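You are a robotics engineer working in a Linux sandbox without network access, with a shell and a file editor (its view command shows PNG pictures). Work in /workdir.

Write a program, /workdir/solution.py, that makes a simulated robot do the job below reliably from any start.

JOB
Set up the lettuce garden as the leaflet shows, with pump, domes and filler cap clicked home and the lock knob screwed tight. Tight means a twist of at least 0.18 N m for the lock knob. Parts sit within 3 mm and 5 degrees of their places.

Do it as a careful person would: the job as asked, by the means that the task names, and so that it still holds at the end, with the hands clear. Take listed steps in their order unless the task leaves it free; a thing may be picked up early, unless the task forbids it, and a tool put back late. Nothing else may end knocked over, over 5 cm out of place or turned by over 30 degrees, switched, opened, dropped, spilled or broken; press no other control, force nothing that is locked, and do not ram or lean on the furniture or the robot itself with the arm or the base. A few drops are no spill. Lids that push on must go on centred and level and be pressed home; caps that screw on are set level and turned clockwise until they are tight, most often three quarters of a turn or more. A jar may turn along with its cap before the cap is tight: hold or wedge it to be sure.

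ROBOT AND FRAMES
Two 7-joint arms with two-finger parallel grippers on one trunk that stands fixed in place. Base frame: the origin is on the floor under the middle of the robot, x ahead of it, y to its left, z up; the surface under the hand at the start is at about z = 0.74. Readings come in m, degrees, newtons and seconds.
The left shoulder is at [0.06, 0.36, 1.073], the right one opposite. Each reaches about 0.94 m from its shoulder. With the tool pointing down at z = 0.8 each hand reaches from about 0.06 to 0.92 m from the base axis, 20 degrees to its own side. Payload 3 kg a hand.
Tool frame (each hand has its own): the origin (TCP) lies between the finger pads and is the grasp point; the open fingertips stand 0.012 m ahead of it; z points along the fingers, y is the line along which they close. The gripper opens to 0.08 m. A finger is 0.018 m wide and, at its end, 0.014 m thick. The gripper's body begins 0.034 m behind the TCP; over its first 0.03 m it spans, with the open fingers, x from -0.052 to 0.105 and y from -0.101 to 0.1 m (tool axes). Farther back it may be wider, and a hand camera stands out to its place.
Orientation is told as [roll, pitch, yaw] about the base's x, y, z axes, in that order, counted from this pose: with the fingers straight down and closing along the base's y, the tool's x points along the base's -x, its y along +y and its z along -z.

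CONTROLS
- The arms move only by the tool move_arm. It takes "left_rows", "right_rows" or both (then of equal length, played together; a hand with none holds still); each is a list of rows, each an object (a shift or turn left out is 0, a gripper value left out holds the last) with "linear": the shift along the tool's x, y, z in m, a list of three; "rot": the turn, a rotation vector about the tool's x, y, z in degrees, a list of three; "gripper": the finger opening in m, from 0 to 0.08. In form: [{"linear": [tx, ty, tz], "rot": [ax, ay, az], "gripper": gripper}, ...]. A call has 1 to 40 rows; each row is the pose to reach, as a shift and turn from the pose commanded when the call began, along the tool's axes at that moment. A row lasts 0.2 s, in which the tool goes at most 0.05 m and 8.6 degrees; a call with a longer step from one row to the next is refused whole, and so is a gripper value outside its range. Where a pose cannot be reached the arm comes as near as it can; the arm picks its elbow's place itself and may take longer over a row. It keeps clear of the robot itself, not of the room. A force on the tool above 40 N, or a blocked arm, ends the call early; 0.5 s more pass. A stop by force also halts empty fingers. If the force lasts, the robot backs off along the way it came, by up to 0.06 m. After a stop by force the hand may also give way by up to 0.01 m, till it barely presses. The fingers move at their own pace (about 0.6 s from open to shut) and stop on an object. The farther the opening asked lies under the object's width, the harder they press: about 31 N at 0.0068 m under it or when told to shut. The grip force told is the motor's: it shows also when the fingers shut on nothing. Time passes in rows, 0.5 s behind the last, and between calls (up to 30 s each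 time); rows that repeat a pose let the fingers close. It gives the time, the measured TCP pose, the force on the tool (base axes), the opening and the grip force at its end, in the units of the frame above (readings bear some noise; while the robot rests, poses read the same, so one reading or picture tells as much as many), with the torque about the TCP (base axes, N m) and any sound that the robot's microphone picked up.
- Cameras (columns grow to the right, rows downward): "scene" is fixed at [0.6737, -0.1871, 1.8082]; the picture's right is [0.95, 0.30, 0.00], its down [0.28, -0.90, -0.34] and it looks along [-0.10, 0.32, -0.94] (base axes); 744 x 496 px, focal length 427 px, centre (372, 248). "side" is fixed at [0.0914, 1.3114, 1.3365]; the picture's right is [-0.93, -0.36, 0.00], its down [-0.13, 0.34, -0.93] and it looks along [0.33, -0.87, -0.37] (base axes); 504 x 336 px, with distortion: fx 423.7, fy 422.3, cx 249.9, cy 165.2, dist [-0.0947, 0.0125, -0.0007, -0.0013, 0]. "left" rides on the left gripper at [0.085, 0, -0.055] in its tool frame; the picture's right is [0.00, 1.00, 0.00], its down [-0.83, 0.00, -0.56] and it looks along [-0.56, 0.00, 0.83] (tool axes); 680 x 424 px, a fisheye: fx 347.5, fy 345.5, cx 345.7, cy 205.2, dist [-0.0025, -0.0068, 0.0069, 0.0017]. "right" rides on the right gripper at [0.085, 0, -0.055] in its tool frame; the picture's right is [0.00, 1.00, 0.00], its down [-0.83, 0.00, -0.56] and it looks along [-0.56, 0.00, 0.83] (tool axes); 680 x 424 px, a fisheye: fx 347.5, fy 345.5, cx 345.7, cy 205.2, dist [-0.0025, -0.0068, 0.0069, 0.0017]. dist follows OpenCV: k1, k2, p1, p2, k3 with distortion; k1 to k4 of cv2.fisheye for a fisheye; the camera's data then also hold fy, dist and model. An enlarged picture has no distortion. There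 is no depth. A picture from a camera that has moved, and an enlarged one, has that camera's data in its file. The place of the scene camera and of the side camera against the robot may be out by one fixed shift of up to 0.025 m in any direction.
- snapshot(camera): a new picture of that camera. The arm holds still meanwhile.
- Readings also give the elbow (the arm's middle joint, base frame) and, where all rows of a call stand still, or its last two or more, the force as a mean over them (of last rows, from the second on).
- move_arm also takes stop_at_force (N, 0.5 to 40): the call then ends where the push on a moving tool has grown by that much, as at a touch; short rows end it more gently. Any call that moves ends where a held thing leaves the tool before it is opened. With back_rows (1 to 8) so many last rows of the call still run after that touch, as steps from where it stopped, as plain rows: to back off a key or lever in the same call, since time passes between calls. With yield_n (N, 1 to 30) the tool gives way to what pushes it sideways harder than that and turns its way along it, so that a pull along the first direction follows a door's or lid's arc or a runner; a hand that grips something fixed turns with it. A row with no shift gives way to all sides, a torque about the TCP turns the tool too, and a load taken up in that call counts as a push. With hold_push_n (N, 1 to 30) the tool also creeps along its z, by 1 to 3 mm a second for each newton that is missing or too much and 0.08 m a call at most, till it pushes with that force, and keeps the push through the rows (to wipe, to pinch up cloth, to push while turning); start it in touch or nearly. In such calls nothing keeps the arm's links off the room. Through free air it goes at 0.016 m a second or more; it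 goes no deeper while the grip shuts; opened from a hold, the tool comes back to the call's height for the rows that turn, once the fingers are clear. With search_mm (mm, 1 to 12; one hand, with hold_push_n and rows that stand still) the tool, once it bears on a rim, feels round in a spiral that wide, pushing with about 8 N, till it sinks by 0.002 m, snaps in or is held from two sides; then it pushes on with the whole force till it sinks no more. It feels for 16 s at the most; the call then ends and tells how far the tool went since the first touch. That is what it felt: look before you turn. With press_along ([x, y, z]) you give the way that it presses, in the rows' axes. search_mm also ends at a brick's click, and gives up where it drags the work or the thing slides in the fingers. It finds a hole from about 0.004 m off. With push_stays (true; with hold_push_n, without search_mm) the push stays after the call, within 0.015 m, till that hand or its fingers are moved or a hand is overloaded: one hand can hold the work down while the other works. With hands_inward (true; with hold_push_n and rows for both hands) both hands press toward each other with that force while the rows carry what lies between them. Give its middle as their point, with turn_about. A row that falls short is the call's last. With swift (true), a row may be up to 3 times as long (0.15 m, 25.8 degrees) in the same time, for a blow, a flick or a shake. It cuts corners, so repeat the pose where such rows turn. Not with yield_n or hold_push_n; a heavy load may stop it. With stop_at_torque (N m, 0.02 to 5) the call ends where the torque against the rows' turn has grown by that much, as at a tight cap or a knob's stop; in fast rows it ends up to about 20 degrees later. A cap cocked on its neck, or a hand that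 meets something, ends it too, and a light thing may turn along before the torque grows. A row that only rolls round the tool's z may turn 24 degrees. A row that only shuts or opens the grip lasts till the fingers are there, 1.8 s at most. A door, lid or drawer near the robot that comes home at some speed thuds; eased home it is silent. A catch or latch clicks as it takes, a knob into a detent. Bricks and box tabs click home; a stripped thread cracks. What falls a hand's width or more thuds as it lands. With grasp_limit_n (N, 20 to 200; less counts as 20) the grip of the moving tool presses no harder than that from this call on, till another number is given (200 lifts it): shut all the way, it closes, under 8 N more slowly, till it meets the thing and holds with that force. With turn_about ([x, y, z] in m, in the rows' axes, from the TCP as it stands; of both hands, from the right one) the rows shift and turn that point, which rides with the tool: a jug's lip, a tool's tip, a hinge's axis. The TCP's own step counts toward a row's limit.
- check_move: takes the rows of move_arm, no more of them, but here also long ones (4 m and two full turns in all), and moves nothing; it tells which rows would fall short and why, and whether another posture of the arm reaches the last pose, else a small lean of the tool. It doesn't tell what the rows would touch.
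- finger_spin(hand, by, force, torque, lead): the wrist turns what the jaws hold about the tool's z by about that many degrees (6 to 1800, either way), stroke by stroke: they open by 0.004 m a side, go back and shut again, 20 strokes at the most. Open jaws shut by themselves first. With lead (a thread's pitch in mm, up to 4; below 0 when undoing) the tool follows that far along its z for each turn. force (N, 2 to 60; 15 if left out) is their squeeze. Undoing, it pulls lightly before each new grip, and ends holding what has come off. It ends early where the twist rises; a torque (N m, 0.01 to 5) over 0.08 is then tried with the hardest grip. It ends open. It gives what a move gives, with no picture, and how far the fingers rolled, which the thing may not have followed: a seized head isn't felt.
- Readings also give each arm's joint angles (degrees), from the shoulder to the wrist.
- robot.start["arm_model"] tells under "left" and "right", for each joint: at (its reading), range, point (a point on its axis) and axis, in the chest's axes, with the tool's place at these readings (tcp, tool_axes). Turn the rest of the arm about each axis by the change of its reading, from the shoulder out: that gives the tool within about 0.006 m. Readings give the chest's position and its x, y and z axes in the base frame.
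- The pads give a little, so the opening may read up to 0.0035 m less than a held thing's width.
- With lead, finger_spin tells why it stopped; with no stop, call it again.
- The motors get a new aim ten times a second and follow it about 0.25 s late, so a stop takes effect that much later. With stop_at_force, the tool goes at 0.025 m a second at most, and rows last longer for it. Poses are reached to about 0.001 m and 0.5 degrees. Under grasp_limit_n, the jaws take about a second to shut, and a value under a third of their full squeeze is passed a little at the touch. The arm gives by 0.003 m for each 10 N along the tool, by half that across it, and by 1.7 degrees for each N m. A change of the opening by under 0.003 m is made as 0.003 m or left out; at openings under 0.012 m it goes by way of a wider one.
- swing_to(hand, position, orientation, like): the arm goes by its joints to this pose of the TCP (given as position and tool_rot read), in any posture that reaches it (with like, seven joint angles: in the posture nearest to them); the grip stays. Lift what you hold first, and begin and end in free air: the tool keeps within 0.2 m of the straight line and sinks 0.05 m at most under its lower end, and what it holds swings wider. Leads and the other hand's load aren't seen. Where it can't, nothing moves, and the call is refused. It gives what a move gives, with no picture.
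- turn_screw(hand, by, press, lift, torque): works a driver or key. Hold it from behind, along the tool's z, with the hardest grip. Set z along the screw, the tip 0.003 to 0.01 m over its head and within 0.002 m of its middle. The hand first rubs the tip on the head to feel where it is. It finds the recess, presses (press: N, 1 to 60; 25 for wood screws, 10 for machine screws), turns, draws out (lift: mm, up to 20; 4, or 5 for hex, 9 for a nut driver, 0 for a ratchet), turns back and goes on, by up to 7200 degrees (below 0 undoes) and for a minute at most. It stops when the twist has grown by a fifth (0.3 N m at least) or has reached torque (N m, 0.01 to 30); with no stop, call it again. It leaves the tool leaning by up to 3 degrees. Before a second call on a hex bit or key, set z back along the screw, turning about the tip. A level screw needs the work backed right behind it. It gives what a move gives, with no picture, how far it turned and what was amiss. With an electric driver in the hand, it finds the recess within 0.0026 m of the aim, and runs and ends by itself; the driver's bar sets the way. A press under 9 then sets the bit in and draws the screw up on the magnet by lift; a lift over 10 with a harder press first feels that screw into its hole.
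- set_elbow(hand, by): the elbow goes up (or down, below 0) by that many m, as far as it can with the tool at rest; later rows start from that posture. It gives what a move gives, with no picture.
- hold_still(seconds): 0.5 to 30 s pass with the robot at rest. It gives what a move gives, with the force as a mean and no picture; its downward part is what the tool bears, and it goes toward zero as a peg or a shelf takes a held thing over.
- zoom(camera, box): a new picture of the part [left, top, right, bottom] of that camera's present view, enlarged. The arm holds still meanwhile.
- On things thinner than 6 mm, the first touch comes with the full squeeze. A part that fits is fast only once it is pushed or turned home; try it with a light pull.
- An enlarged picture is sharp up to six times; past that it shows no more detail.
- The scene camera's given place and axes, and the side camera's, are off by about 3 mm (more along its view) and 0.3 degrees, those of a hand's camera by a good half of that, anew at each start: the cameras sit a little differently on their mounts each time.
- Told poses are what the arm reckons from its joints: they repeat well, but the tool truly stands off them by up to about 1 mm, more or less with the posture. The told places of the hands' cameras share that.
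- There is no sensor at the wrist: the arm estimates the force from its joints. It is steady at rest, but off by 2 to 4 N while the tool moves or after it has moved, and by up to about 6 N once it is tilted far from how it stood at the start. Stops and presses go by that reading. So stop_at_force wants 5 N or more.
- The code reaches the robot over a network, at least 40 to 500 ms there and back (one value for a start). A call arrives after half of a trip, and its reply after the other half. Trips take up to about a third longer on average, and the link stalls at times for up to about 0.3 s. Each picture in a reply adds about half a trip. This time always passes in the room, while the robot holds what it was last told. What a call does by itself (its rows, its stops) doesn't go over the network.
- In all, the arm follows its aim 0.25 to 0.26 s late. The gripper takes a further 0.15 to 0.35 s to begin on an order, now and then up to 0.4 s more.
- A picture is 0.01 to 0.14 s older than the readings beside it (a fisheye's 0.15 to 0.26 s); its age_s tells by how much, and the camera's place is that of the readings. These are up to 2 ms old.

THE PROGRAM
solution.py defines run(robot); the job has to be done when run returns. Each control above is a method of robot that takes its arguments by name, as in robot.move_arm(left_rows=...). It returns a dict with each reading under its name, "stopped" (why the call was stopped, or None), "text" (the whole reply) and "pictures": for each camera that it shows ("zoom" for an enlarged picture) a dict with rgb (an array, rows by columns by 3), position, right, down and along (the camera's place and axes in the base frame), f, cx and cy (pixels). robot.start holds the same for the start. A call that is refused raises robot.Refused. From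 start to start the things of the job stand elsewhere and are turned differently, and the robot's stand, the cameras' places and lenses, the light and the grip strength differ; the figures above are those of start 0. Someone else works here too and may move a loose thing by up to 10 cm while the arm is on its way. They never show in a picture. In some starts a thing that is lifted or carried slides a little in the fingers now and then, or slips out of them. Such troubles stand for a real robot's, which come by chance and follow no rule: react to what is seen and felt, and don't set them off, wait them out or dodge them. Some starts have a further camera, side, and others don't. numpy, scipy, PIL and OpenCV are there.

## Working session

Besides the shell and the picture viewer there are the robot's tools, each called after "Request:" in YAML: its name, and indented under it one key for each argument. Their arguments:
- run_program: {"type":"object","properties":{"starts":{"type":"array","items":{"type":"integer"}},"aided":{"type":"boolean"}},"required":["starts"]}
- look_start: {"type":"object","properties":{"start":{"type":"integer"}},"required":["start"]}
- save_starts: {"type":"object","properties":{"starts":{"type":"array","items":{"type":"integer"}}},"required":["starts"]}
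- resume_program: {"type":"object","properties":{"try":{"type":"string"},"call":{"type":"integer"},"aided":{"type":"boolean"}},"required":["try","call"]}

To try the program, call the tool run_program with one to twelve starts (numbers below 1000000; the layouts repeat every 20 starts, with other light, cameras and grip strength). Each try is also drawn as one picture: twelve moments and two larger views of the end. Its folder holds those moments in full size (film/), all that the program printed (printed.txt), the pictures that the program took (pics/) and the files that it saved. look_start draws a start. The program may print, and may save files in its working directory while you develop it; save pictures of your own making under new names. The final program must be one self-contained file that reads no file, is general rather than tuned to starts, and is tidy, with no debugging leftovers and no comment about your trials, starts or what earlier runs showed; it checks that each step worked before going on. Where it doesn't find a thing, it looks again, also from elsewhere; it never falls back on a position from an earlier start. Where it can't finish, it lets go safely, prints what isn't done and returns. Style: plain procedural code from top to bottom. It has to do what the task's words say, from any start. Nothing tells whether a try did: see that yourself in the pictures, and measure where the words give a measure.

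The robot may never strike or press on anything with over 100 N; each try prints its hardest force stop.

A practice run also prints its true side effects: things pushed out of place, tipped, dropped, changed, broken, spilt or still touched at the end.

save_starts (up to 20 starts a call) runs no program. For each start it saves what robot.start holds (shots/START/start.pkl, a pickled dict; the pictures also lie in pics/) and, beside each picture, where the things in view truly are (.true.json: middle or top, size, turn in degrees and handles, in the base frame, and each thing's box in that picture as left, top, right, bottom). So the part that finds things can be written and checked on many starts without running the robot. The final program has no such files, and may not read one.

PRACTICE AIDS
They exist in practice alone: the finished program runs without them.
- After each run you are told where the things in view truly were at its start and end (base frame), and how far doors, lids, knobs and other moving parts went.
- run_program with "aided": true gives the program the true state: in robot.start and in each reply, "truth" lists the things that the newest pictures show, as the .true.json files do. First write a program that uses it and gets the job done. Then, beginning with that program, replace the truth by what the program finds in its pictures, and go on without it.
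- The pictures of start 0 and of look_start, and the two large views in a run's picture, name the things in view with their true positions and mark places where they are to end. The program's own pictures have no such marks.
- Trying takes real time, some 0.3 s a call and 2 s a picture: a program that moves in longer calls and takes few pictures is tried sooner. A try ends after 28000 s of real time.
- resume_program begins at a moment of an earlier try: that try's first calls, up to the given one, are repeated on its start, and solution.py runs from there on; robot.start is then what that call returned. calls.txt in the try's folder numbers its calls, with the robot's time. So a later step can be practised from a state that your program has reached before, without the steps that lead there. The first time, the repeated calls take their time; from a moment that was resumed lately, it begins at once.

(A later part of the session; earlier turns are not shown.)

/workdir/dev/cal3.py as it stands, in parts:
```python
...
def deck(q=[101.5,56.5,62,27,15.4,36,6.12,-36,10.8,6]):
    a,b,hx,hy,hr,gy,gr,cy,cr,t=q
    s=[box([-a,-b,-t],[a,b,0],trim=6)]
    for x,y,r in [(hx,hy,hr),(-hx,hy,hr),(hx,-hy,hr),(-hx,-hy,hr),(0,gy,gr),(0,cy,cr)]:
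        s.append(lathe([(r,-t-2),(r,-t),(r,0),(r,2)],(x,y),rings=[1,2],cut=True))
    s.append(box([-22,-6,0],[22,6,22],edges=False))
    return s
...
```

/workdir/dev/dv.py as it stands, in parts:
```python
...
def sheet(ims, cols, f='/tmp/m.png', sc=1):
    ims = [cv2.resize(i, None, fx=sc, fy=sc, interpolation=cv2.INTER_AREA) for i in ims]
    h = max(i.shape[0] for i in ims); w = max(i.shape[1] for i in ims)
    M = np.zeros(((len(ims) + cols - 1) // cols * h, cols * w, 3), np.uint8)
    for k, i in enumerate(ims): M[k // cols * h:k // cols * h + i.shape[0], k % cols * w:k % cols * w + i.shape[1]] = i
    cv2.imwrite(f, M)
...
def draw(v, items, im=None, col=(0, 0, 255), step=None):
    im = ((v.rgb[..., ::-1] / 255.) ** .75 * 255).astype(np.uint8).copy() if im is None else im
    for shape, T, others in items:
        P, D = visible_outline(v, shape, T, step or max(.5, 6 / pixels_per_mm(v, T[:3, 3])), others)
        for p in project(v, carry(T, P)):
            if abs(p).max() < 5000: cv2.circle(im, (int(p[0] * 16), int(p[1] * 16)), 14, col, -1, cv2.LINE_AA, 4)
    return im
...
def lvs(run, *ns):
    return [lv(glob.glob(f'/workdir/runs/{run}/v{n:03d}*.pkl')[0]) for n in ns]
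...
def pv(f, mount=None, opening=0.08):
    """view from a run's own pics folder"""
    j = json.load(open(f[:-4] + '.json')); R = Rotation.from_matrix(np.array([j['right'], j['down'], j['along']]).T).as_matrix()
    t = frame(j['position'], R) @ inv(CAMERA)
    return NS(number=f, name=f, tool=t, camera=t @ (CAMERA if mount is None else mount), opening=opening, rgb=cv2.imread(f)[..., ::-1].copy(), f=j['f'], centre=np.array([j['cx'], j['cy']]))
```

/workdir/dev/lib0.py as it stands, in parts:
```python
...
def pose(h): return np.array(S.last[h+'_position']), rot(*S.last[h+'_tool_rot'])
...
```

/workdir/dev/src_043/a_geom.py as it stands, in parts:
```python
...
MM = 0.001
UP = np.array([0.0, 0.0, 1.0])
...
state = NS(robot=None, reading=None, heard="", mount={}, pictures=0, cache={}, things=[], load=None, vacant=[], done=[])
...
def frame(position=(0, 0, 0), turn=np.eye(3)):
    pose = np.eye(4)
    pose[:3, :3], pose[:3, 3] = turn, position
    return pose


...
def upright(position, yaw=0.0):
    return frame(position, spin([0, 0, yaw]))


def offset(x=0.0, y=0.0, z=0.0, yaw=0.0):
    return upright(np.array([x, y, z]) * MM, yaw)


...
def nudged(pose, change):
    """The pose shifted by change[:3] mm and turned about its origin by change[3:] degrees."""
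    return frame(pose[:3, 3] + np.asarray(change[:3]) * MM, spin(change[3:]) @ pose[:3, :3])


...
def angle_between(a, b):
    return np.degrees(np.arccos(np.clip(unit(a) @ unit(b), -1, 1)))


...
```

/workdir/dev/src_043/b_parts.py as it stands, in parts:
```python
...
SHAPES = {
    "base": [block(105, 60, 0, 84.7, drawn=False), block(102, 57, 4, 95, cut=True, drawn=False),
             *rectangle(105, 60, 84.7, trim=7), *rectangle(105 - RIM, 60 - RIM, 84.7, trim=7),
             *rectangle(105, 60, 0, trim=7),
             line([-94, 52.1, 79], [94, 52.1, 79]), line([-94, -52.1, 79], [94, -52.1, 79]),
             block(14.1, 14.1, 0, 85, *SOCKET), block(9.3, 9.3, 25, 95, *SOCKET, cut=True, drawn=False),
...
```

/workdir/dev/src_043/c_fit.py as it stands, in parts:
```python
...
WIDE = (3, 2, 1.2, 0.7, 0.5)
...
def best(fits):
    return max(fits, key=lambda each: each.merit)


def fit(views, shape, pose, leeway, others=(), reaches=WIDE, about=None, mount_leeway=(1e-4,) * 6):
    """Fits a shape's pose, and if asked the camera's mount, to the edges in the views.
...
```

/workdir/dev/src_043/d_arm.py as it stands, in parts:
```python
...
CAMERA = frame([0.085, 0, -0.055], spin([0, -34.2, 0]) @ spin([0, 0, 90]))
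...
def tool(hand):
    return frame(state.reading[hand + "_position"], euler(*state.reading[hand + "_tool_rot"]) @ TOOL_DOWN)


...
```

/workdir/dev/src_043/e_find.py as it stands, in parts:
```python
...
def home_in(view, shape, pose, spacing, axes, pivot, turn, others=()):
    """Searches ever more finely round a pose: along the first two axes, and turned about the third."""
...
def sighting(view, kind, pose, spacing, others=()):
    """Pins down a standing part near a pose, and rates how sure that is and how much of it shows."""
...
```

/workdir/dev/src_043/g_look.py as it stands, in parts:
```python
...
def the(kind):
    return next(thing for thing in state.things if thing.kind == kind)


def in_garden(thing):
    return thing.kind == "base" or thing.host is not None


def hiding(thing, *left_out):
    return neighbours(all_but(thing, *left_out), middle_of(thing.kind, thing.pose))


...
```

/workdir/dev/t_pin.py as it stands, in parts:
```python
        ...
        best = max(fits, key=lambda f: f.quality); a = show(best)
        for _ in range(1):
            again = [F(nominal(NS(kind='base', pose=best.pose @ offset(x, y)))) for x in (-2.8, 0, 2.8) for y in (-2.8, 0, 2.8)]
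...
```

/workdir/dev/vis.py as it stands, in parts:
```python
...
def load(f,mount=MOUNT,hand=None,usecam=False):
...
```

View /tmp/m.png

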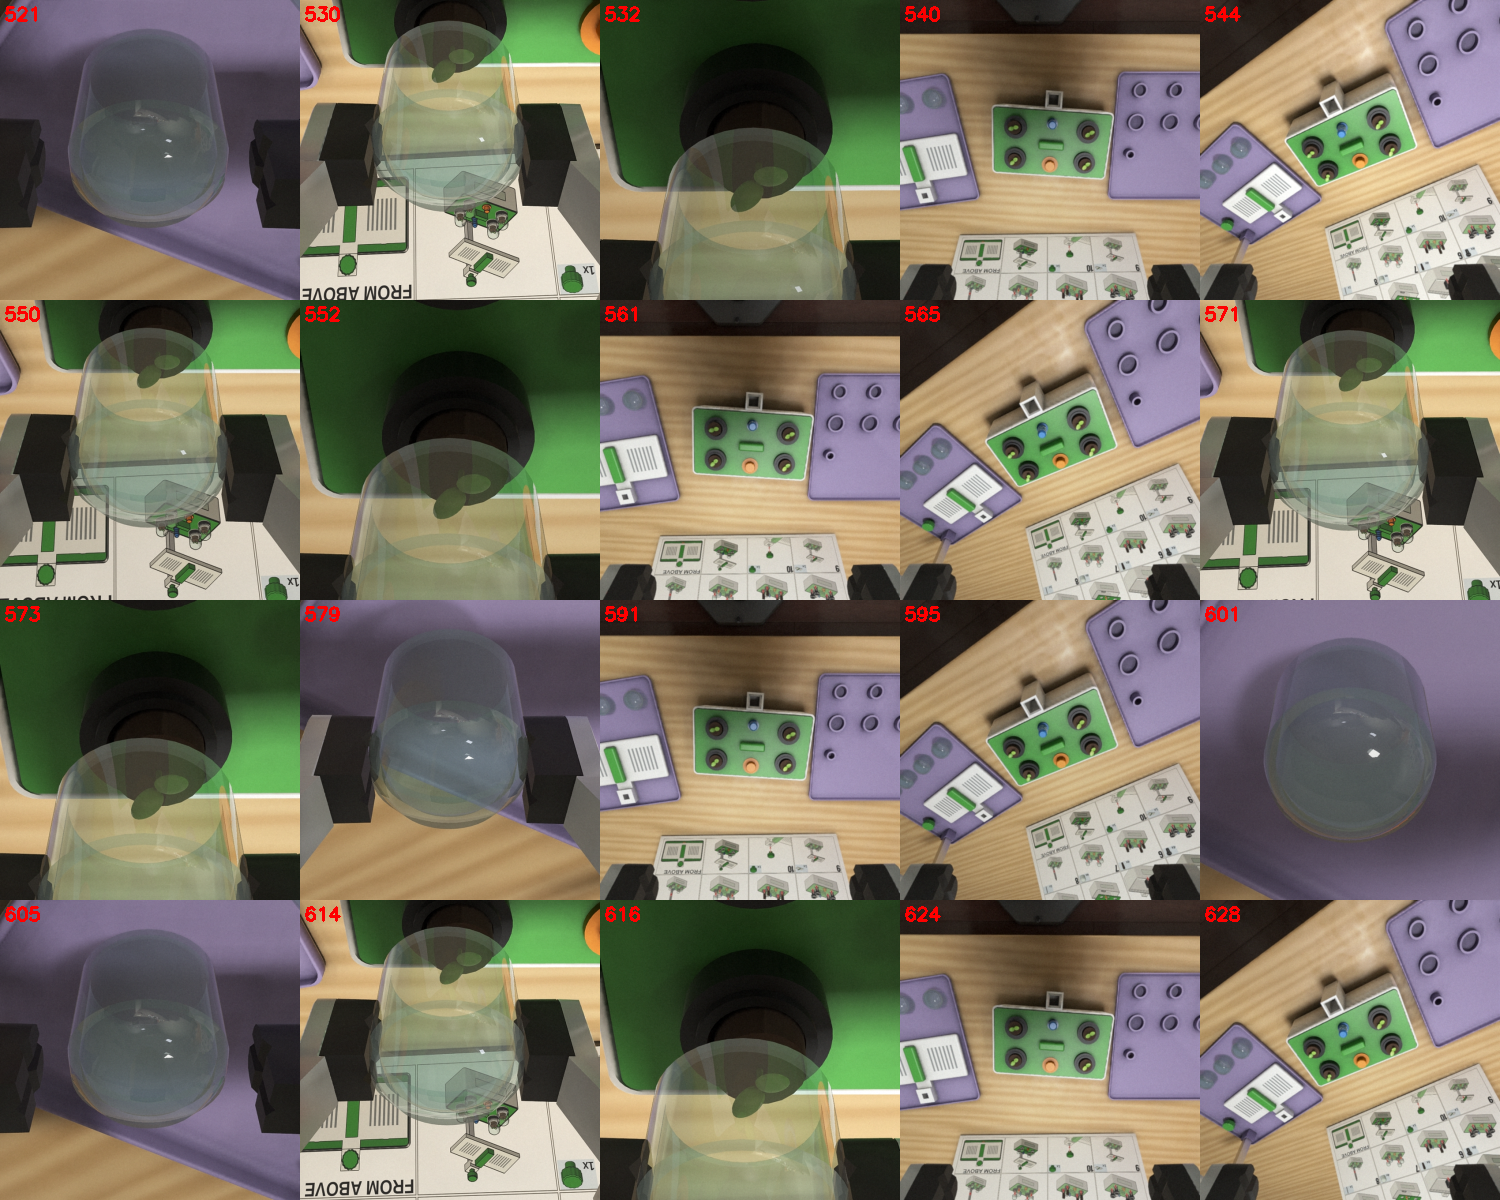

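```bash
cd /workdir && python - <<'E'
import glob, cv2, numpy as np
fs = sorted(glob.glob('runs/043_start128/pics/*_zoom.png'))
ims=[]
for n in (532,552,573,616):
    a=cv2.imread('runs/043_start128/pics/%03d_zoom.png'%n); print(a.shape, a[170:260,250:430].reshape(-1,3).mean(0), a[170:260,250:430].reshape(-1,3).std(0))
    ims.append(np.clip(a.astype(float)*5,0,255).astype(np.uint8))
cv2.imwrite('/tmp/m.png', np.vstack([np.hstack(ims[:2]),np.hstack(ims[2:])]))
E
grep -h "host basket" runs/0[2-4]*/log.txt | awk '{print $6}' | sort -n | awk '{a[NR]=$1} END{print NR, a[1],a[2],a[3],a[4],a[5],a[10],a[20],a[int(NR/2)],a[NR]}'; cat dev/t_host.py
```

```text
(680, 680, 3) [ 7.67067901  9.68296296 11.24722222] [3.03009669 3.66705131 4.65078564]
(680, 680, 3) [ 8.15290123 10.4758642  10.96802469] [2.92260521 3.32451206 3.51358419]
(680, 680, 3) [ 9.70876543 12.32623457 12.79506173] [3.2247304  3.57542064 3.80572672]
(680, 680, 3) [10.8437037  13.38395062 14.29469136] [3.50114847 3.90630882 4.31691436]
424 0.684 0.686 0.686 0.686 0.69 0.705 0.718 0.835 0.954
exec(open('/workdir/dev/dv.py').read())
import re
want=sys.argv[1]
for run in sys.argv[2:]:
    fs=sorted(glob.glob(run+'/*measure_host.pkl')); V=[lv(f) for f in fs]
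    groups={}
    for v in V:
        if v.load.thing.kind==want: groups.setdefault(round(v.tool[0,3]*1e4)*1e5+round(v.tool[1,3]*1e4),[]).append(v)
    for views in groups.values():
        v=views[0]; state.things=v.things; load=v.load
        load.thing=[t for t in v.things if t.kind==want and np.allclose(t.pose,load.thing.pose)][0]
        kind={'post':'base','pump':'base','deck':'base','knob':'hood','hood':'post'}.get(want,'deck'); host=the(kind); point=v.aim
        others=hiding(host,load.thing)+[(SHAPES[want],v.tool@load.hold)]
        pose,tilt=(host.pose,1.5) if kind=='hood' else (nominal(host),.3 if kind=='post' else .03)
        lee=[2,2,.15,tilt,tilt,1]
        def F(s): return fit(views,SHAPES[kind],s,lee,others,about=frame(point))
        def show(f): return '%.2f %s %.1f'%(f.quality,((f.pose@inv(pose)@frame(point))[:3,3]-point).round(4)*1000,heading((f.pose@inv(pose))[:,0]))
        a=F(pose); b=F(home_in(views[0],SHAPES[kind],pose,2*MM,np.eye(3),point,kind in LARGE,others))
        c=F(home_in(views[-1],SHAPES[kind],pose,1*MM,np.eye(3),point,0,others))
        m=max((F(frame([x*MM,y*MM,0])@pose) for x in (-3,0,3) for y in (-3,0,3)),key=lambda f:f.quality)
        print(run[-8:],v.name[:4],'|',show(a),'|',show(b),'|',show(c),'| best',show(m))
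```

View /tmp/m.png

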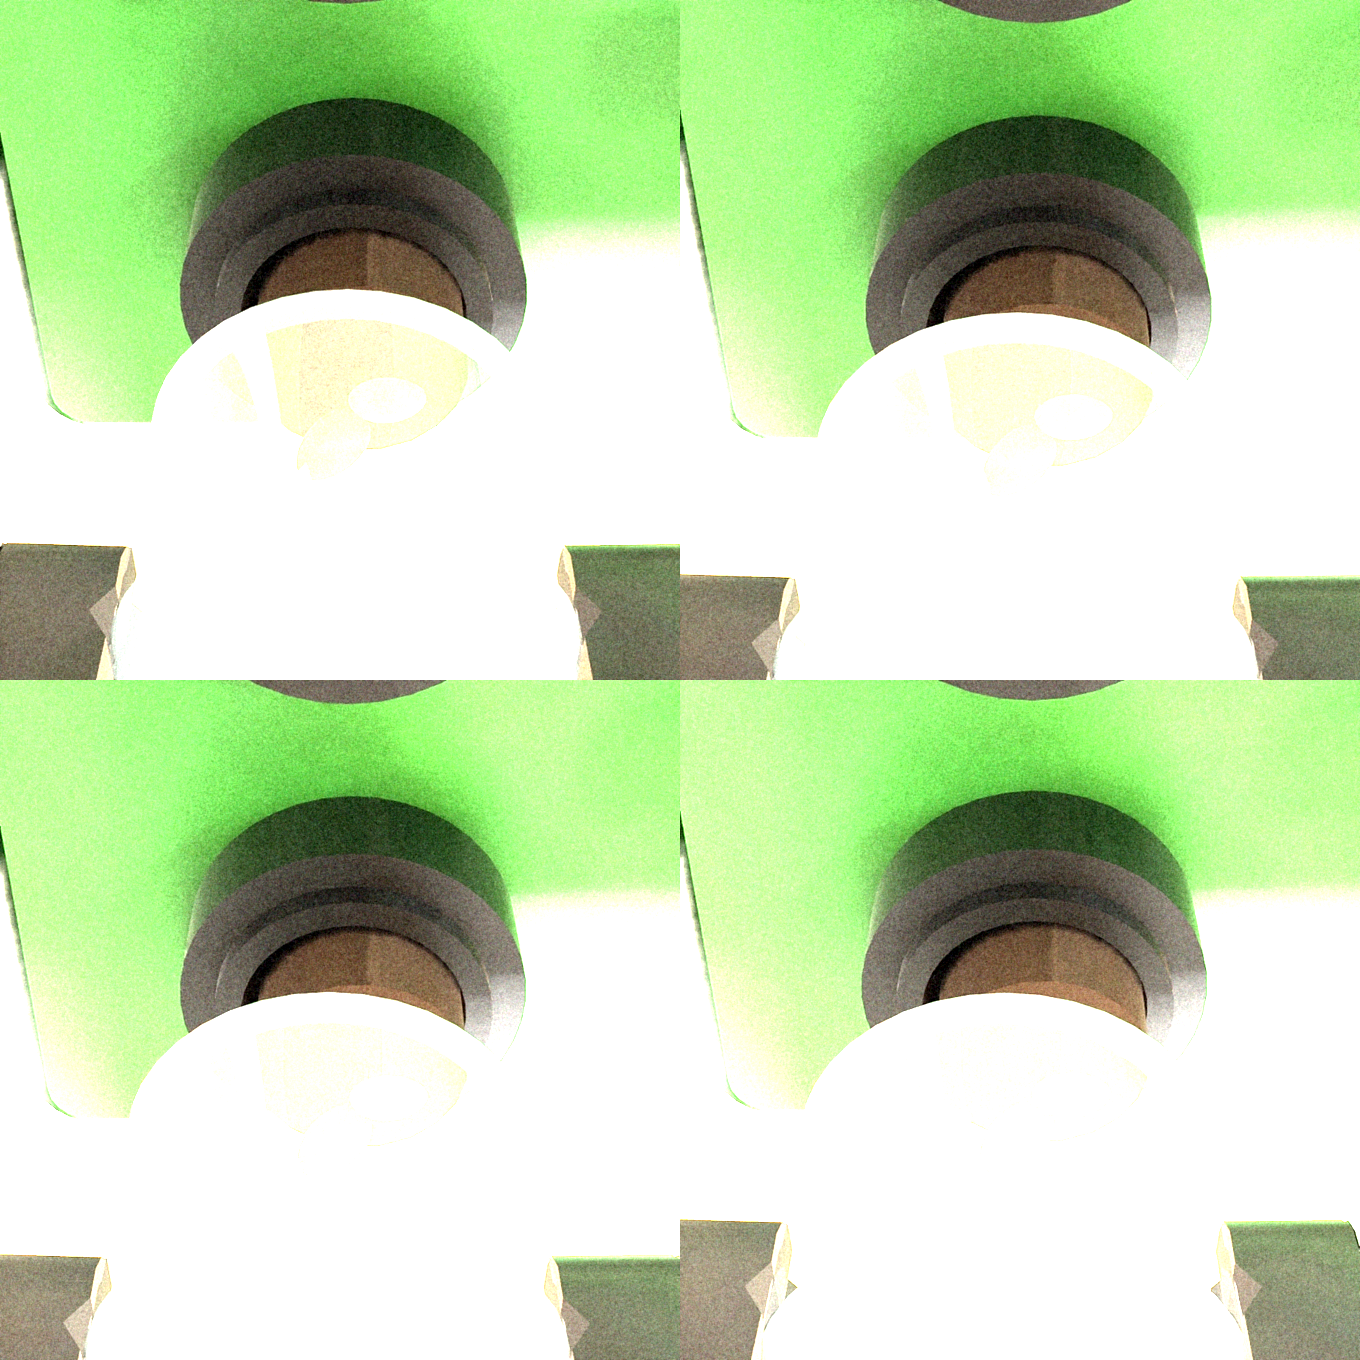

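```bash
cd /workdir && python - <<'E'
import glob, json, numpy as np
for f in sorted(glob.glob('runs/043_start128/pics/*_zoom.json'))[:60]:
    j=json.load(open(f)); print(f[-13:-10], j['position'], round(j['f']), end=' | ')
E
```

```text
009 [0.4128, 0.4386, 1.253] 698 | 013 [0.6228, 0.4397, 1.2533] 698 | 016 [0.6187, 0.1707, 1.2533] 701 | 020 [0.4124, 0.1696, 1.253] 700 | 025 [0.3914, 0.4392, 1.1731] 443 | 028 [0.392, 0.1692, 1.1745] 445 | 035 [0.4133, -0.3286, 1.252] 698 | 039 [0.623, -0.3285, 1.2521] 698 | 042 [0.594, -0.0921, 1.2519] 727 | 046 [0.4134, -0.0781, 1.252] 698 | 051 [0.3928, -0.3288, 1.1728] 445 | 054 [0.3924, -0.0796, 1.1724] 444 | 062 [0.5738, 0.3508, 0.9711] 588 | 067 [0.6767, 0.351, 1.0509] 745 | 072 [0.5592, 0.4435, 1.0808] 926 | 076 [0.6691, 0.4473, 0.9716] 590 | 080 [0.7524, 0.3981, 0.9714] 588 | 085 [0.5329, 0.0478, 1.1166] 697 | 089 [0.4486, 0.1285, 1.0799] 696 | 094 [0.4956, -0.0067, 1.1034] 693 | 099 [0.756, 0.2731, 0.915] 1680 | 104 [0.7583, 0.2707, 0.8549] 1085 | 113 [0.6657, 0.1014, 0.8858] 1009 | 115 [0.6657, 0.1014, 0.8858] 404 | 117 [0.6657, 0.1014, 0.8858] 1472 | 130 [0.5345, 0.0468, 1.1182] 693 | 135 [0.4492, 0.1276, 1.0816] 696 | 139 [0.497, -0.007, 1.1054] 695 | 144 [0.7555, 0.3501, 0.9409] 487 | 148 [0.7543, 0.3503, 0.8275] 404 | 157 [0.5972, 0.0473, 0.9959] 404 | 159 [0.5972, 0.0473, 0.996] 433 | 170 [0.5162, 0.0557, 0.896] 404 | 173 [0.5165, 0.0557, 0.896] 404 | 177 [0.5154, 0.0574, 0.9509] 402 | 185 [0.5064, 0.0512, 1.0449] 588 | 189 [0.5726, 0.0266, 1.1242] 778 | 193 [0.492, -0.0413, 1.1541] 920 | 198 [0.6022, -0.0449, 1.0447] 587 | 201 [0.686, 0.0028, 1.0443] 588 | 205 [0.5327, -0.4057, 0.8884] 2147 | 210 [0.5363, -0.4051, 0.8292] 1396 | 218 [0.5556, 0.0316, 0.9312] 1314 | 220 [0.5556, 0.0316, 0.9312] 404 | 222 [0.5557, 0.0316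, 0.9312] 1270 | 237 [0.5484, 0.2113, 0.9384] 1579 | 241 [0.5487, 0.2105, 0.8788] 866 | 250 [0.4823, 0.0562, 0.9796] 789 | 252 [0.4823, 0.0562, 0.9796] 464 | 254 [0.4823, 0.0562, 0.9796] 1653 | 263 [0.4815, 0.0572, 0.8988] 791 | 266 [0.4804, 0.0573, 0.9545] 1468 | 270 [0.51, 0.4149, 0.919] 1560 | 274 [0.5096, 0.4151, 0.8602] 971 | 283 [0.5405, -0.0093, 0.959] 894 | 285 [0.5405, -0.0093, 0.959] 408 | 287 [0.5405, -0.0093, 0.959] 1501 | 296 [0.5408, -0.0084, 0.8941] 886 | 299 [0.5404, -0.0084, 0.9509] 1465 | 303 [0.4856, 0.4221, 0.9196] 1558 | 
```

```bash
cd /workdir && cat > /tmp/a.py <<'E'
exec(open('/workdir/dev/dv.py').read())
D='runs/043_start128/pics/'
true=upright([0.603,0.05,0.825],86)
V=[pv(D+'%03d_zoom.png'%n) for n in (185,189,193,198,201)]
base=[(SHAPES['base'],upright([0.603,0.05,0.74],86))]
s=sighting(V[0],'deck',true,3*MM,base)
found = fit(V, SHAPES["deck"], s.pose, [4, 4, 1, 0.3, 0.3, 2], base, reaches=(6, 4, *WIDE), mount_leeway=[2, 2, 2, 0.2, 0.2, 0.2])
print(found.quality,found.merit,(found.pose-true)[:3,3]/MM,(found.mount-CAMERA)[:3,3]/MM)
M=found.mount; ims=[]
for n in (532,552,573,616,636,657,699):
    v=pv(D+'%03d_zoom.png'%n,M,0.0353)
    b=found.pose@offset(-62,-27,-40); b[2,3]=0.785
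    others=[(SHAPES['dome'],frame(v.tool[:3,3]-UP*.024)),(SHAPES['plug'],b@offset(z=4)),(SHAPES['deck'],found.pose)]
    print(n,v.tool[:3,3].round(4).tolist(),b[:3,3].round(4).tolist())
    st=home_in(v,SHAPES['basket'],b,2*MM,np.eye(3),b[:3,3],0,others)
    for p in (b,st):
        f=fit([v],SHAPES['basket'],p,[2,2,.15,.03,.03,.01],others); print('   ',f.quality,(f.pose-b)[:3,3]/MM)
    ims.append(draw(v,[(SHAPES['basket'],f.pose,others)],im=((v.rgb[...,::-1]/255.)**.45*255).astype(np.uint8).copy()))
sheet(ims[:6],3,sc=.7)
E
python /tmp/a.py
```

```text
0.7705781 0.8291583 [0.01 1.43 0.08] [-2.74  0.72 -0.72]
532 [0.6257, -0.0132, 0.8884] [0.626, -0.0126, 0.785]
    0.62847304 [ 1.67 -0.74 -0.63]
    0.24495599 [-4.91 -0.74  0.04]
552 [0.6234, -0.0144, 0.8923] [0.626, -0.0126, 0.785]
    0.7014071 [ 1.96 -0.74 -0.7 ]
    0.2365378 [-5.23 -1.84  0.02]
573 [0.6233, -0.0148, 0.8921] [0.626, -0.0126, 0.785]
    0.7378484 [ 2.03 -0.72 -0.81]
    0.22636339 [-5.15 -1.94  0.16]
616 [0.623, -0.0155, 0.8886] [0.626, -0.0126, 0.785]
    0.7786634 [ 2.   -0.74 -0.73]
    0.2224711 [-4.64 -1.94  0.09]
636 [0.6231, -0.0151, 0.8879] [0.626, -0.0126, 0.785]
    0.7134712 [ 1.79 -0.81 -0.65]
    0.24116522 [-5.19 -0.06 -0.04]
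657 [0.6244, -0.015, 0.8882] [0.626, -0.0126, 0.785]
    0.73851895 [ 2.2  -0.8  -0.84]
    0.21461454 [-5.53 -2.13 -0.02]
699 [0.6236, -0.0136, 0.8882] [0.626, -0.0126, 0.785]
    0.77667296 [ 2.22 -0.91 -0.63]
    0.18637417 [-5.14 -2.12  0.1 ]
```

View /tmp/m.png

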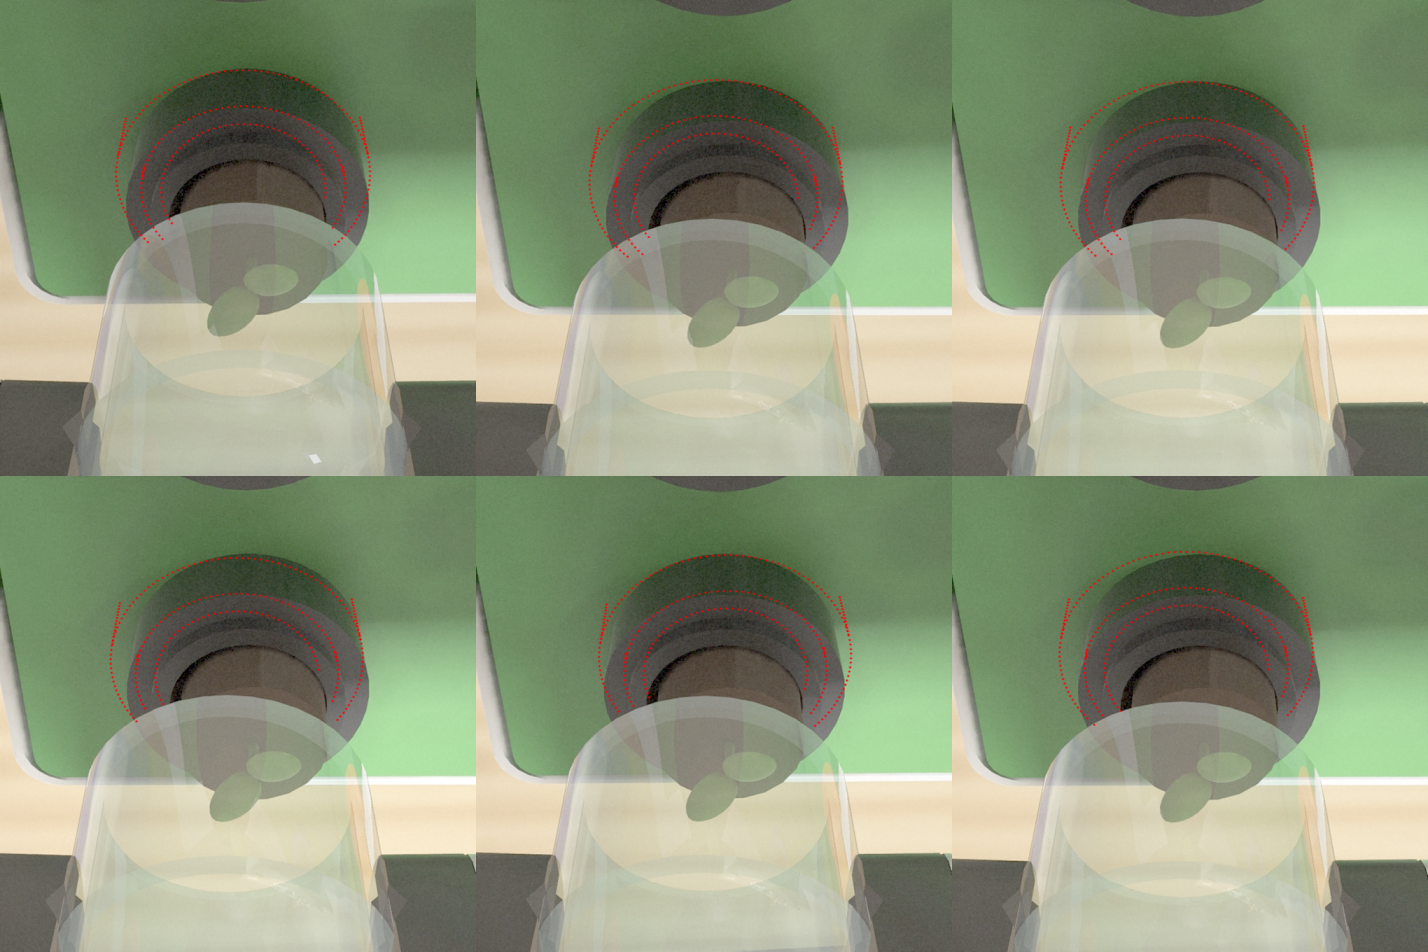

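```bash
cd /workdir && nproc && free -g | head -2 && df -h /workdir | tail -1 && ls runs | sed 's/_start.*//' | uniq -c | tr '\n' ' '; echo; grep -H calibrated runs/0[2-4]*/log.txt | awk '{print $5,$6,$7,$8,$9,$10}' | tr -d '[]' | python -c "
import sys,numpy as np
R=[]
for l in sys.stdin:
    w=l.split()
    try: R.append([float(x) for x in w[1:5]])
    except: pass
R=np.array(R); print(len(R), np.sort(R[:,0])[:8], R[:,1:].mean(0), R[:,1:].std(0), np.sort(np.linalg.norm(R[:,1:],axis=1))[-8:])
"
```

```text
2
               total        used        free      shared  buff/cache   available
Mem:               3           0           3           0           0           3
/dev/vda        252G   12G   70G  15% /
      1 002       1 003       1 004       1 005       1 006       1 007       4 008       1 009       1 010       8 011       3 012       8 013       1 014      10 015       1 016       1 017       2 018       8 019       6 020       6 021       6 022       6 023       6 024       6 025       6 026       6 027       6 028       6 029       6 030       1 031       4 032       4 033       1 034       1 035       1 036       1 037       6 038       1 039       1 040       1 041       6 042       6 043 
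119 [0.136 0.547 0.551 0.57  0.634 0.642 0.657 0.666] [-0.23991597  0.07310924 -0.43235294] [1.43384568 1.17535101 1.77170796] [4.65696253 4.75240991 5.02099592 5.19955767 5.20818586 5.34956073
 5.49       5.62094298]
```

```bash
cd /workdir && cat > dev/t_cal.py <<'E'
exec(open('/workdir/dev/dv.py').read())
import re
cv2.setNumThreads(1)
def joint(views, start, others):
    return fit(views, SHAPES["deck"], start, [4, 4, 1, 0.3, 0.3, 2], others, reaches=(6, 4, *WIDE), mount_leeway=[2, 2, 2, 0.2, 0.2, 0.2])
def setm(views, M):
    for v in views: v.camera = v.tool @ M
def old(views, pose, others, M):
    setm(views, M)
    return joint(views, sighting(views[0], "deck", pose, 3 * MM, others).pose, others)
def lsq(views, pose, others, M):
    setm(views, M)
    alone = [fit([v], SHAPES["deck"], sighting(v, "deck", pose, 3 * MM, others).pose, [4, 4, 4, 0.1, 0.1, 1], others) for v in views]
    terms = np.vstack([np.c_[np.eye(3, 2), -v.tool[:3, :3]] * a.quality for v, a in zip(views, alone)])
    gaps = np.concatenate([(a.pose - pose)[:3, 3] * a.quality for a in alone])
    x, y, *shift = np.linalg.lstsq(terms, gaps, rcond=None)[0]
    setm(views, frame(shift) @ M)
    return joint(views, frame(pose[:3, 3] + [x, y, 0], best(alone).pose[:3, :3]), others)
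def multi(views, pose, others, M):
    fits = []
    for shift in np.vstack([np.zeros(3), np.eye(3), -np.eye(3)]) * 4 * MM:
        fits.append(old(views, pose, others, frame(shift) @ M))
    return best(fits)
rng = np.random.default_rng(int(sys.argv[1])); sd = float(sys.argv[2]); names = sys.argv[3].split(',')
bad = {n: 0 for n in names}; T = {n: 0 for n in names}; N = 0
for run in sys.argv[4:]:
    for m in re.finditer(r' v(\d+) c\d+ calibrated (\w+) ([\d.]+)', open(run + '/log.txt').read()):
        n = int(m.group(1))
        try: V = lvs(os.path.basename(run), *range(n - 4, n + 1))
        except Exception: continue
        state.things = V[-1].things; deck = the('deck'); others = hiding(deck)
        ref = max((f(V, deck.pose, others, CAMERA) for f in (old, lsq)), key=lambda f: f.merit)
        for k in range(2):
            M = nudged(ref.mount, np.r_[rng.normal(0, sd, 3), rng.normal(0, .12, 3)]); P = nudged(deck.pose, [*rng.normal(0, 1.5, 2), 0, 0, 0, rng.normal(0, .5)])
            N += 1; out = []
            for name in names:
                t = time.time(); f = globals()[name](V, P, others, M); T[name] += time.time() - t
                d = norm((f.mount - ref.mount)[:3, 3]) / MM; bad[name] += d > 1.2; out.append((name, round(float(f.quality), 2), round(d, 1)))
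            if any(o[2] > 1.2 for o in out): print(run[5:], m.group(2), 'ref %.2f' % ref.quality, ((M - ref.mount)[:3, 3] / MM).round(1), out, flush=True)
print(N, bad, {n: round(t / N, 2) for n, t in T.items()})
E
(OMP_NUM_THREADS=1 timeout 560 python dev/t_cal.py 1 3 old,lsq runs/02[5-8]* > /tmp/c1.txt 2>&1 &  OMP_NUM_THREADS=1 timeout 560 python dev/t_cal.py 2 3 old,lsq runs/038* runs/042* runs/02[34]* > /tmp/c2.txt 2>&1; wait); cat /tmp/c1.txt /tmp/c2.txt
```

```text
025_start85 left ref 0.82 [-1.5 -4.9  0.5] [('old', 0.15, np.float64(9.9)), ('lsq', 0.82, np.float64(0.0))]
026_start90 right ref 0.71 [ 1.6 -3.2  5.5] [('old', 0.06, np.float64(8.4)), ('lsq', 0.71, np.float64(0.0))]
026_start90 right ref 0.71 [ 5.6 -2.9 -0.9] [('old', 0.1, np.float64(10.0)), ('lsq', 0.71, np.float64(0.0))]
026_start91 right ref 0.79 [-4.8  5.4 -1.8] [('old', 0.07, np.float64(8.7)), ('lsq', 0.79, np.float64(0.0))]
026_start93 left ref 0.81 [-4.2 -0.7 -2.6] [('old', 0.21, np.float64(8.2)), ('lsq', 0.81, np.float64(0.0))]
026_start93 left ref 0.81 [ 2.   5.4 -0.9] [('old', 0.1, np.float64(8.0)), ('lsq', 0.81, np.float64(0.0))]
027_start85 left ref 0.82 [-3.9 -1.5  0.6] [('old', 0.18, np.float64(8.2)), ('lsq', 0.82, np.float64(0.0))]
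027_start85 left ref 0.82 [-5.1  2.5  1.2] [('old', 0.07, np.float64(9.7)), ('lsq', 0.82, np.float64(0.0))]
028_start101 right ref 0.64 [ 3.   3.8 -0.4] [('old', 0.79, np.float64(1.3)), ('lsq', 0.64, np.float64(0.1))]
028_start101 right ref 0.64 [-1.1  1.7 -6.4] [('old', 0.79, np.float64(1.3)), ('lsq', 0.79, np.float64(1.3))]
028_start102 left ref 0.80 [-3.9 -2.5 -0.5] [('old', 0.15, np.float64(9.8)), ('lsq', 0.8, np.float64(0.0))]
028_start102 right ref 0.78 [-4.8  4.6  6.9] [('old', 0.44, np.float64(4.2)), ('lsq', 0.78, np.float64(0.1))]
028_start98 left ref 0.90 [-5.4 -3.7 -0.4] [('old', 0.15, np.float64(8.3)), ('lsq', 0.9, np.float64(0.0))]
72 {'old': np.int64(13), 'lsq': np.int64(1)} {'old': 0.68, 'lsq': 1.6}
038_start111 right ref 0.84 [-4.9 -5.2 -4.5] [('old', 0.22, np.float64(12.7)), ('lsq', 0.85, np.float64(0.0))]
038_start119 right ref 0.54 [-2.5 -4.7 -0.8] [('old', 0.17, np.float64(9.7)), ('lsq', 0.54, np.float64(0.2))]
038_start120 right ref 0.81 [-1.3  6.2 -0.1] [('old', 0.04, np.float64(9.5)), ('lsq', 0.81, np.float64(0.0))]
038_start121 left ref 0.83 [-4.7  2.  -2.7] [('old', 0.08, np.float64(8.5)), ('lsq', 0.83, np.float64(0.0))]
038_start121 right ref 0.85 [-0.6 -6.4  2.3] [('old', 0.12, np.float64(12.7)), ('lsq', 0.85, np.float64(0.0))]
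038_start122 left ref 0.79 [-6.1  0.9  2.6] [('old', 0.05, np.float64(8.4)), ('lsq', 0.78, np.float64(0.0))]
038_start122 right ref 0.84 [ 4.3 -5.6  1.5] [('old', 0.08, np.float64(5.3)), ('lsq', 0.84, np.float64(0.0))]
042_start116 left ref 0.82 [-3.5 -1.4 -2.3] [('old', 0.15, np.float64(8.3)), ('lsq', 0.82, np.float64(0.0))]
042_start116 left ref 0.82 [-4.3  1.3 -3.9] [('old', 0.13, np.float64(11.0)), ('lsq', 0.82, np.float64(0.0))]
042_start119 left ref 0.82 [-5.7 -2.3  2.3] [('old', 0.19, np.float64(11.9)), ('lsq', 0.82, np.float64(0.0))]
042_start119 right ref 0.57 [-3.7 -3.9 -5.2] [('old', 0.12, np.float64(9.9)), ('lsq', 0.57, np.float64(0.1))]
042_start121 right ref 0.76 [-3.1 -4.9  3.5] [('old', 0.13, np.float64(16.0)), ('lsq', 0.6, np.float64(1.2))]
042_start122 left ref 0.81 [-6.5 -0.4  0. ] [('old', 0.16, np.float64(3.5)), ('lsq', 0.8, np.float64(0.0))]
042_start123 left ref 0.83 [-3.  -3.8  3.8] [('old', 0.22, np.float64(9.7)), ('lsq', 0.83, np.float64(0.0))]
023_start77 right ref 0.77 [-0.4 -4.9  4.4] [('old', 0.05, np.float64(8.2)), ('lsq', 0.71, np.float64(0.2))]
023_start79 right ref 0.78 [-2.1 -2.1 -1.5] [('old', 0.25, np.float64(4.2)), ('lsq', 0.77, np.float64(0.1))]
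023_start80 right ref 0.77 [ 0.6  7.9 -3.4] [('old', 0.12, np.float64(5.9)), ('lsq', 0.77, np.float64(0.0))]
023_start81 left ref 0.81 [-5.3 -2.1  1.2] [('old', 0.12, np.float64(10.9)), ('lsq', 0.81, np.float64(0.0))]
023_start81 left ref 0.81 [-5.5  5.5  0.6] [('old', 0.27, np.float64(14.3)), ('lsq', 0.81, np.float64(0.0))]
024_start84 right ref 0.81 [-5.1  0.5 -0.2] [('old', 0.04, np.float64(9.6)), ('lsq', 0.8, np.float64(0.0))]
024_start85 left ref 0.82 [ 1.7 -6.4 -3. ] [('old', 0.29, np.float64(2.6)), ('lsq', 0.82, np.float64(0.0))]
94 {'old': np.int64(21), 'lsq': np.int64(1)} {'old': 0.69, 'lsq': 1.62}
```

```bash
cd /workdir && python - <<'E'
s=open('dev/t_cal.py').read()
s=s.replace("def joint(views, start, others):\n    return fit(views, SHAPES[\"deck\"], start, [4, 4, 1, 0.3, 0.3, 2], others, reaches=(6, 4, *WIDE),","def joint(views, start, others, reaches=(6, 4, *WIDE)):\n    return fit(views, SHAPES[\"deck\"], start, [4, 4, 1, 0.3, 0.3, 2], others, reaches=reaches,")
s=s.replace("def lsq(views, pose, others, M):","def lsq(views, pose, others, M, reaches=(6, 4, *WIDE)):").replace("best(alone).pose[:3, :3]), others)","best(alone).pose[:3, :3]), others, reaches)")
s=s.replace("def multi(","def lsqw(*a): return lsq(*a, WIDE)\ndef lsqf(*a): return lsq(*a, (1.5, 1.2, 1, .7, .5))\ndef multi(")
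s=s.replace("for f in (old, lsq))","for f in (old, lsq, lsqw))").replace("d > 1.2","d > .5").replace("o[2] > 1.2","o[2] > .5 or o[1] < .65").replace("round(d, 1)","round(float(d), 1)").replace("range(2):","range(1):")
open('dev/t_cal.py','w').write(s)
E
(OMP_NUM_THREADS=1 timeout 560 python dev/t_cal.py 1 3 lsq,lsqw,lsqf runs/02[5-8]* > /tmp/c1.txt 2>&1 &  OMP_NUM_THREADS=1 timeout 560 python dev/t_cal.py 2 3 lsq,lsqw,lsqf runs/038* runs/042* runs/02[34]* > /tmp/c2.txt 2>&1; wait); cat /tmp/c1.txt /tmp/c2.txt
```

```text
026_start93 right ref 0.86 [-2.7 -1.2  4.9] [('lsq', 0.55, 1.2), ('lsqw', 0.61, 3.2), ('lsqf', 0.59, 3.4)]
36 {'lsq': np.int64(1), 'lsqw': np.int64(1), 'lsqf': np.int64(1)} {'lsq': 1.69, 'lsqw': 1.5, 'lsqf': 1.5}
038_start119 right ref 0.82 [ 2.9 -0.7  4. ] [('lsq', 0.55, 1.6), ('lsqw', 0.82, 0.0), ('lsqf', 0.83, 0.0)]
042_start119 right ref 0.78 [-1.5  0.1 -1. ] [('lsq', 0.57, 2.0), ('lsqw', 0.78, 0.0), ('lsqf', 0.78, 0.0)]
023_start79 right ref 0.78 [ 1.6 -4.1  2.3] [('lsq', 0.77, 0.1), ('lsqw', 0.75, 0.1), ('lsqf', 0.76, 0.6)]
024_start82 right ref 0.56 [-3.1 -4.9  3.5] [('lsq', 0.63, 2.7), ('lsqw', 0.63, 2.7), ('lsqf', 0.63, 2.7)]
024_start83 right ref 0.71 [ 0.2 -1.8  0.3] [('lsq', 0.71, 0.0), ('lsqw', 0.71, 0.0), ('lsqf', 0.66, 1.4)]
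024_start86 right ref 0.81 [ 0.3 -0.8 -2.5] [('lsq', 0.72, 0.9), ('lsqw', 0.81, 0.0), ('lsqf', 0.63, 1.6)]
47 {'lsq': np.int64(4), 'lsqw': np.int64(1), 'lsqf': np.int64(4)} {'lsq': 1.66, 'lsqw': 1.5, 'lsqf': 1.5}
```

```bash
cd /workdir && cat > /tmp/a.py <<'E'
src=open('/workdir/dev/t_cal.py').read(); exec(src[:src.index('rng = ')])
ims=[]
for run,dm in (('026_start93',[-2.7,-1.2,4.9]),('024_start82',[-3.1,-4.9,3.5])):
    m=list(re.finditer(r' v(\d+) c\d+ calibrated right ([\d.]+)', open('runs/'+run + '/log.txt').read()))[0]; n=int(m.group(1))
    V = lvs(run, *range(n - 4, n + 1)); state.things = V[-1].things; deck = the('deck'); others = hiding(deck)
    ref = max((f(V, deck.pose, others, CAMERA) for f in (old, lsq, lsqw, multi)), key=lambda f: f.merit)
    print(run, m.group(2), ref.quality, ref.merit, (ref.mount-CAMERA)[:3,3]/MM, (ref.pose-deck.pose)[:3,3]/MM, deck.pose[2,3], in_garden(deck), angle_between(ref.pose[:3,2],UP))
    M=nudged(ref.mount,np.r_[dm,0,0,0]); setm(V,M)
    for v in V:
        s=sighting(v,'deck',deck.pose,3*MM,others); a=fit([v], SHAPES["deck"], s.pose, [4, 4, 4, 0.1, 0.1, 1], others)
        print('  ',s.quality,a.quality,(a.pose-ref.pose)[:3,3]/MM, v.tool[:3,:3]@dm)
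    f=lsqw(V,deck.pose,others,M); print(f.quality,f.merit,(f.mount-CAMERA)[:3,3]/MM,(f.pose-deck.pose)[:3,3]/MM)
    setm(V,ref.mount); ims+=[draw(v,[(SHAPES['deck'],ref.pose,others)]) for v in V[:3]]
sheet(ims,3,sc=.7)
E
python /tmp/a.py
```

```text
026_start93 0.551 0.862511 0.8909853 [ 3.72  0.37 -2.33] [-0.08  0.33 -0.47] 0.8250180272383792 True 0.17612011977220063
   0.51009583 0.6366158 [ 0.59 -2.02 -2.3 ] [ 2.69 -1.19 -4.9 ]
   0.5121393 0.87001073 [ 0.43 -1.06 -5.6 ] [ 0.4  -1.2  -5.58]
   0.6601879 0.76293075 [ 1.96  0.23 -2.87] [ 2.82  0.8  -4.91]
   0.4064054 0.5566261 [ 0.97  0.54 -1.4 ] [ 1.22  2.71 -4.89]
   0.5610589 0.5638702 [0.69 1.31 0.2 ] [-1.74  2.4  -4.89]
0.5148451 0.6231545 [ 3.33  0.76 -1.28] [-0.17 -0.36  1.07]
024_start82 0.634 0.5609201 0.7493661 [-0.52 -0.69 -0.82] [ 1.23  0.1  -0.02] 0.82594602211186 True 0.47209194131892745
   0.6114208 0.7034315 [ 1.67 -5.11 -1.02] [ 3.09 -4.9  -3.5 ]
   0.61619246 0.6943724 [ 1.01 -5.17 -1.66] [ 1.37 -4.88 -4.5 ]
   0.68003184 0.75238484 [ 4.43 -2.16 -2.29] [ 5.51 -1.77 -3.52]
   0.5631205 0.6297317 [ 4.42  2.47 -1.77] [ 4.91  3.11 -3.48]
   0.71953756 0.72584844 [-0.26  5.83 -1.7 ] [-0.22  5.8  -3.49]
0.63006234 0.7374109 [-1.04 -0.41  1.89] [ 0.72  0.26 -0.6 ]
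```

View /tmp/m.png

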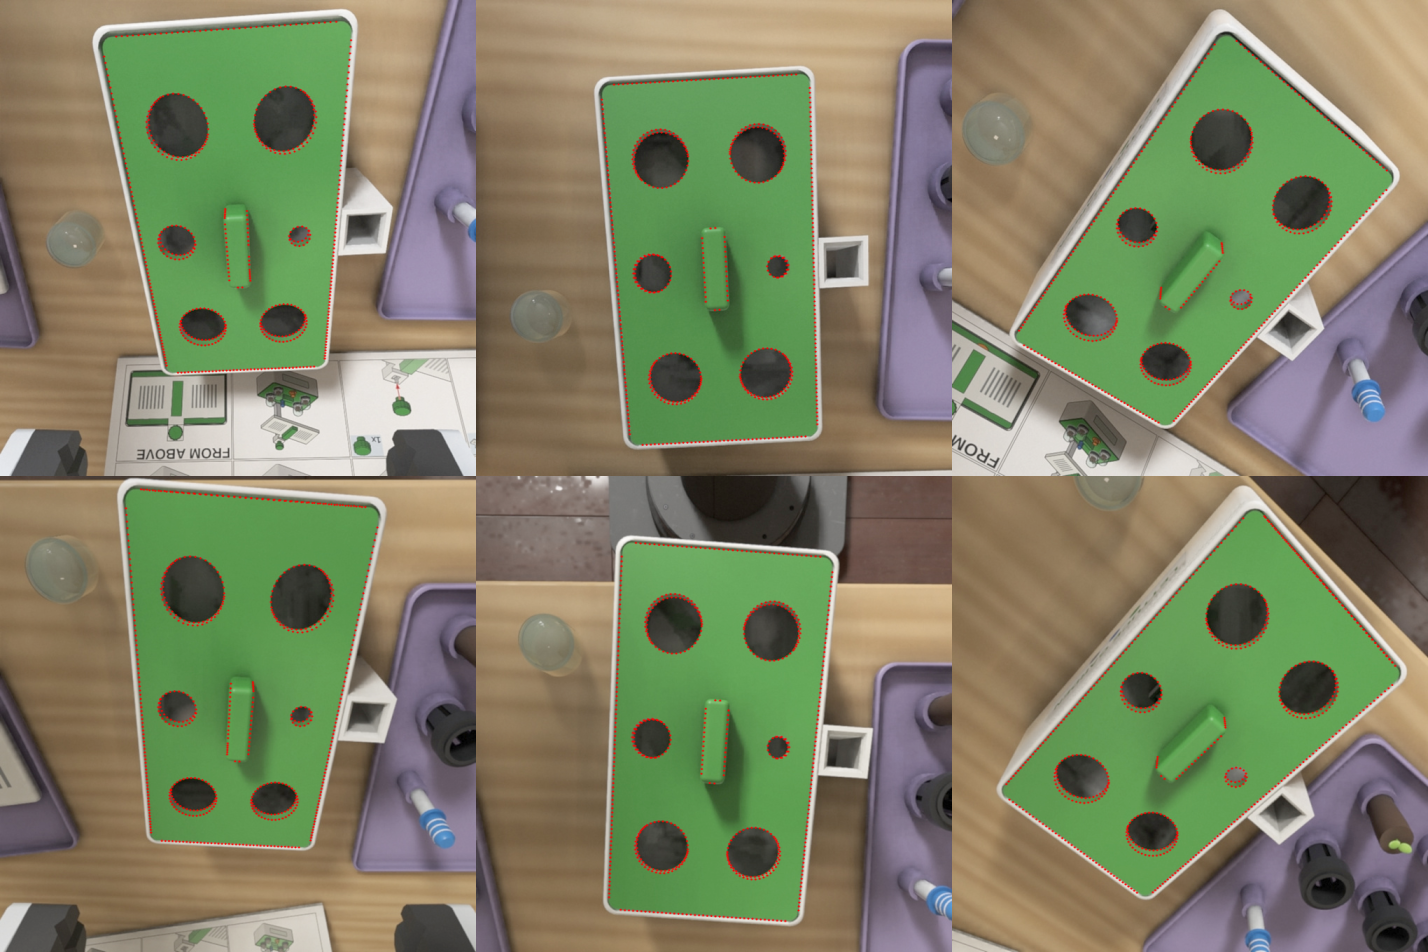

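```bash
cd /workdir && python - <<'E'
s=open('dev/t_cal.py').read()
s=s.replace("def multi(",'''def A(views, pose, others, M): return best(lsqw(views, pose, others, offset(z=z) @ M) for z in (-4, 0, 4))
def C1(views, pose, others, M):
    setm(views, M)
    alone = [sighting(v, "deck", pose, 3 * MM, others) for v in views]
    terms = np.vstack([np.c_[np.eye(2), -v.tool[:2, :2]] for v in views])
    x, y, *shift = np.linalg.lstsq(terms, np.concatenate([(a.pose - pose)[:2, 3] for a in alone]), rcond=None)[0]
    setm(views, frame([*shift, 0]) @ M)
    return joint(views, frame(pose[:3, 3] + [x, y, 0], alone[0].pose[:3, :3]), others, WIDE)
def C(views, pose, others, M): return best(C1(views, pose, others, offset(z=z) @ M) for z in (-5, -2.5, 0, 2.5, 5))
def multi(''')
s=s.replace("for f in (old, lsq, lsqw))","for f in (old, A, C))")
open('dev/t_cal.py','w').write(s)
E
(OMP_NUM_THREADS=1 timeout 1500 python dev/t_cal.py 1 3 lsqw,A,C runs/02[5-8]* runs/022* > /tmp/c1.txt 2>&1 &  OMP_NUM_THREADS=1 timeout 1500 python dev/t_cal.py 2 3 lsqw,A,C runs/038* runs/042* runs/02[34]* > /tmp/c2.txt 2>&1; wait); cat /tmp/c1.txt /tmp/c2.txt
```

```text
Still running in the background as job /tmp/bash_jobs.1000/387b418a553c (pid 15373).
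```

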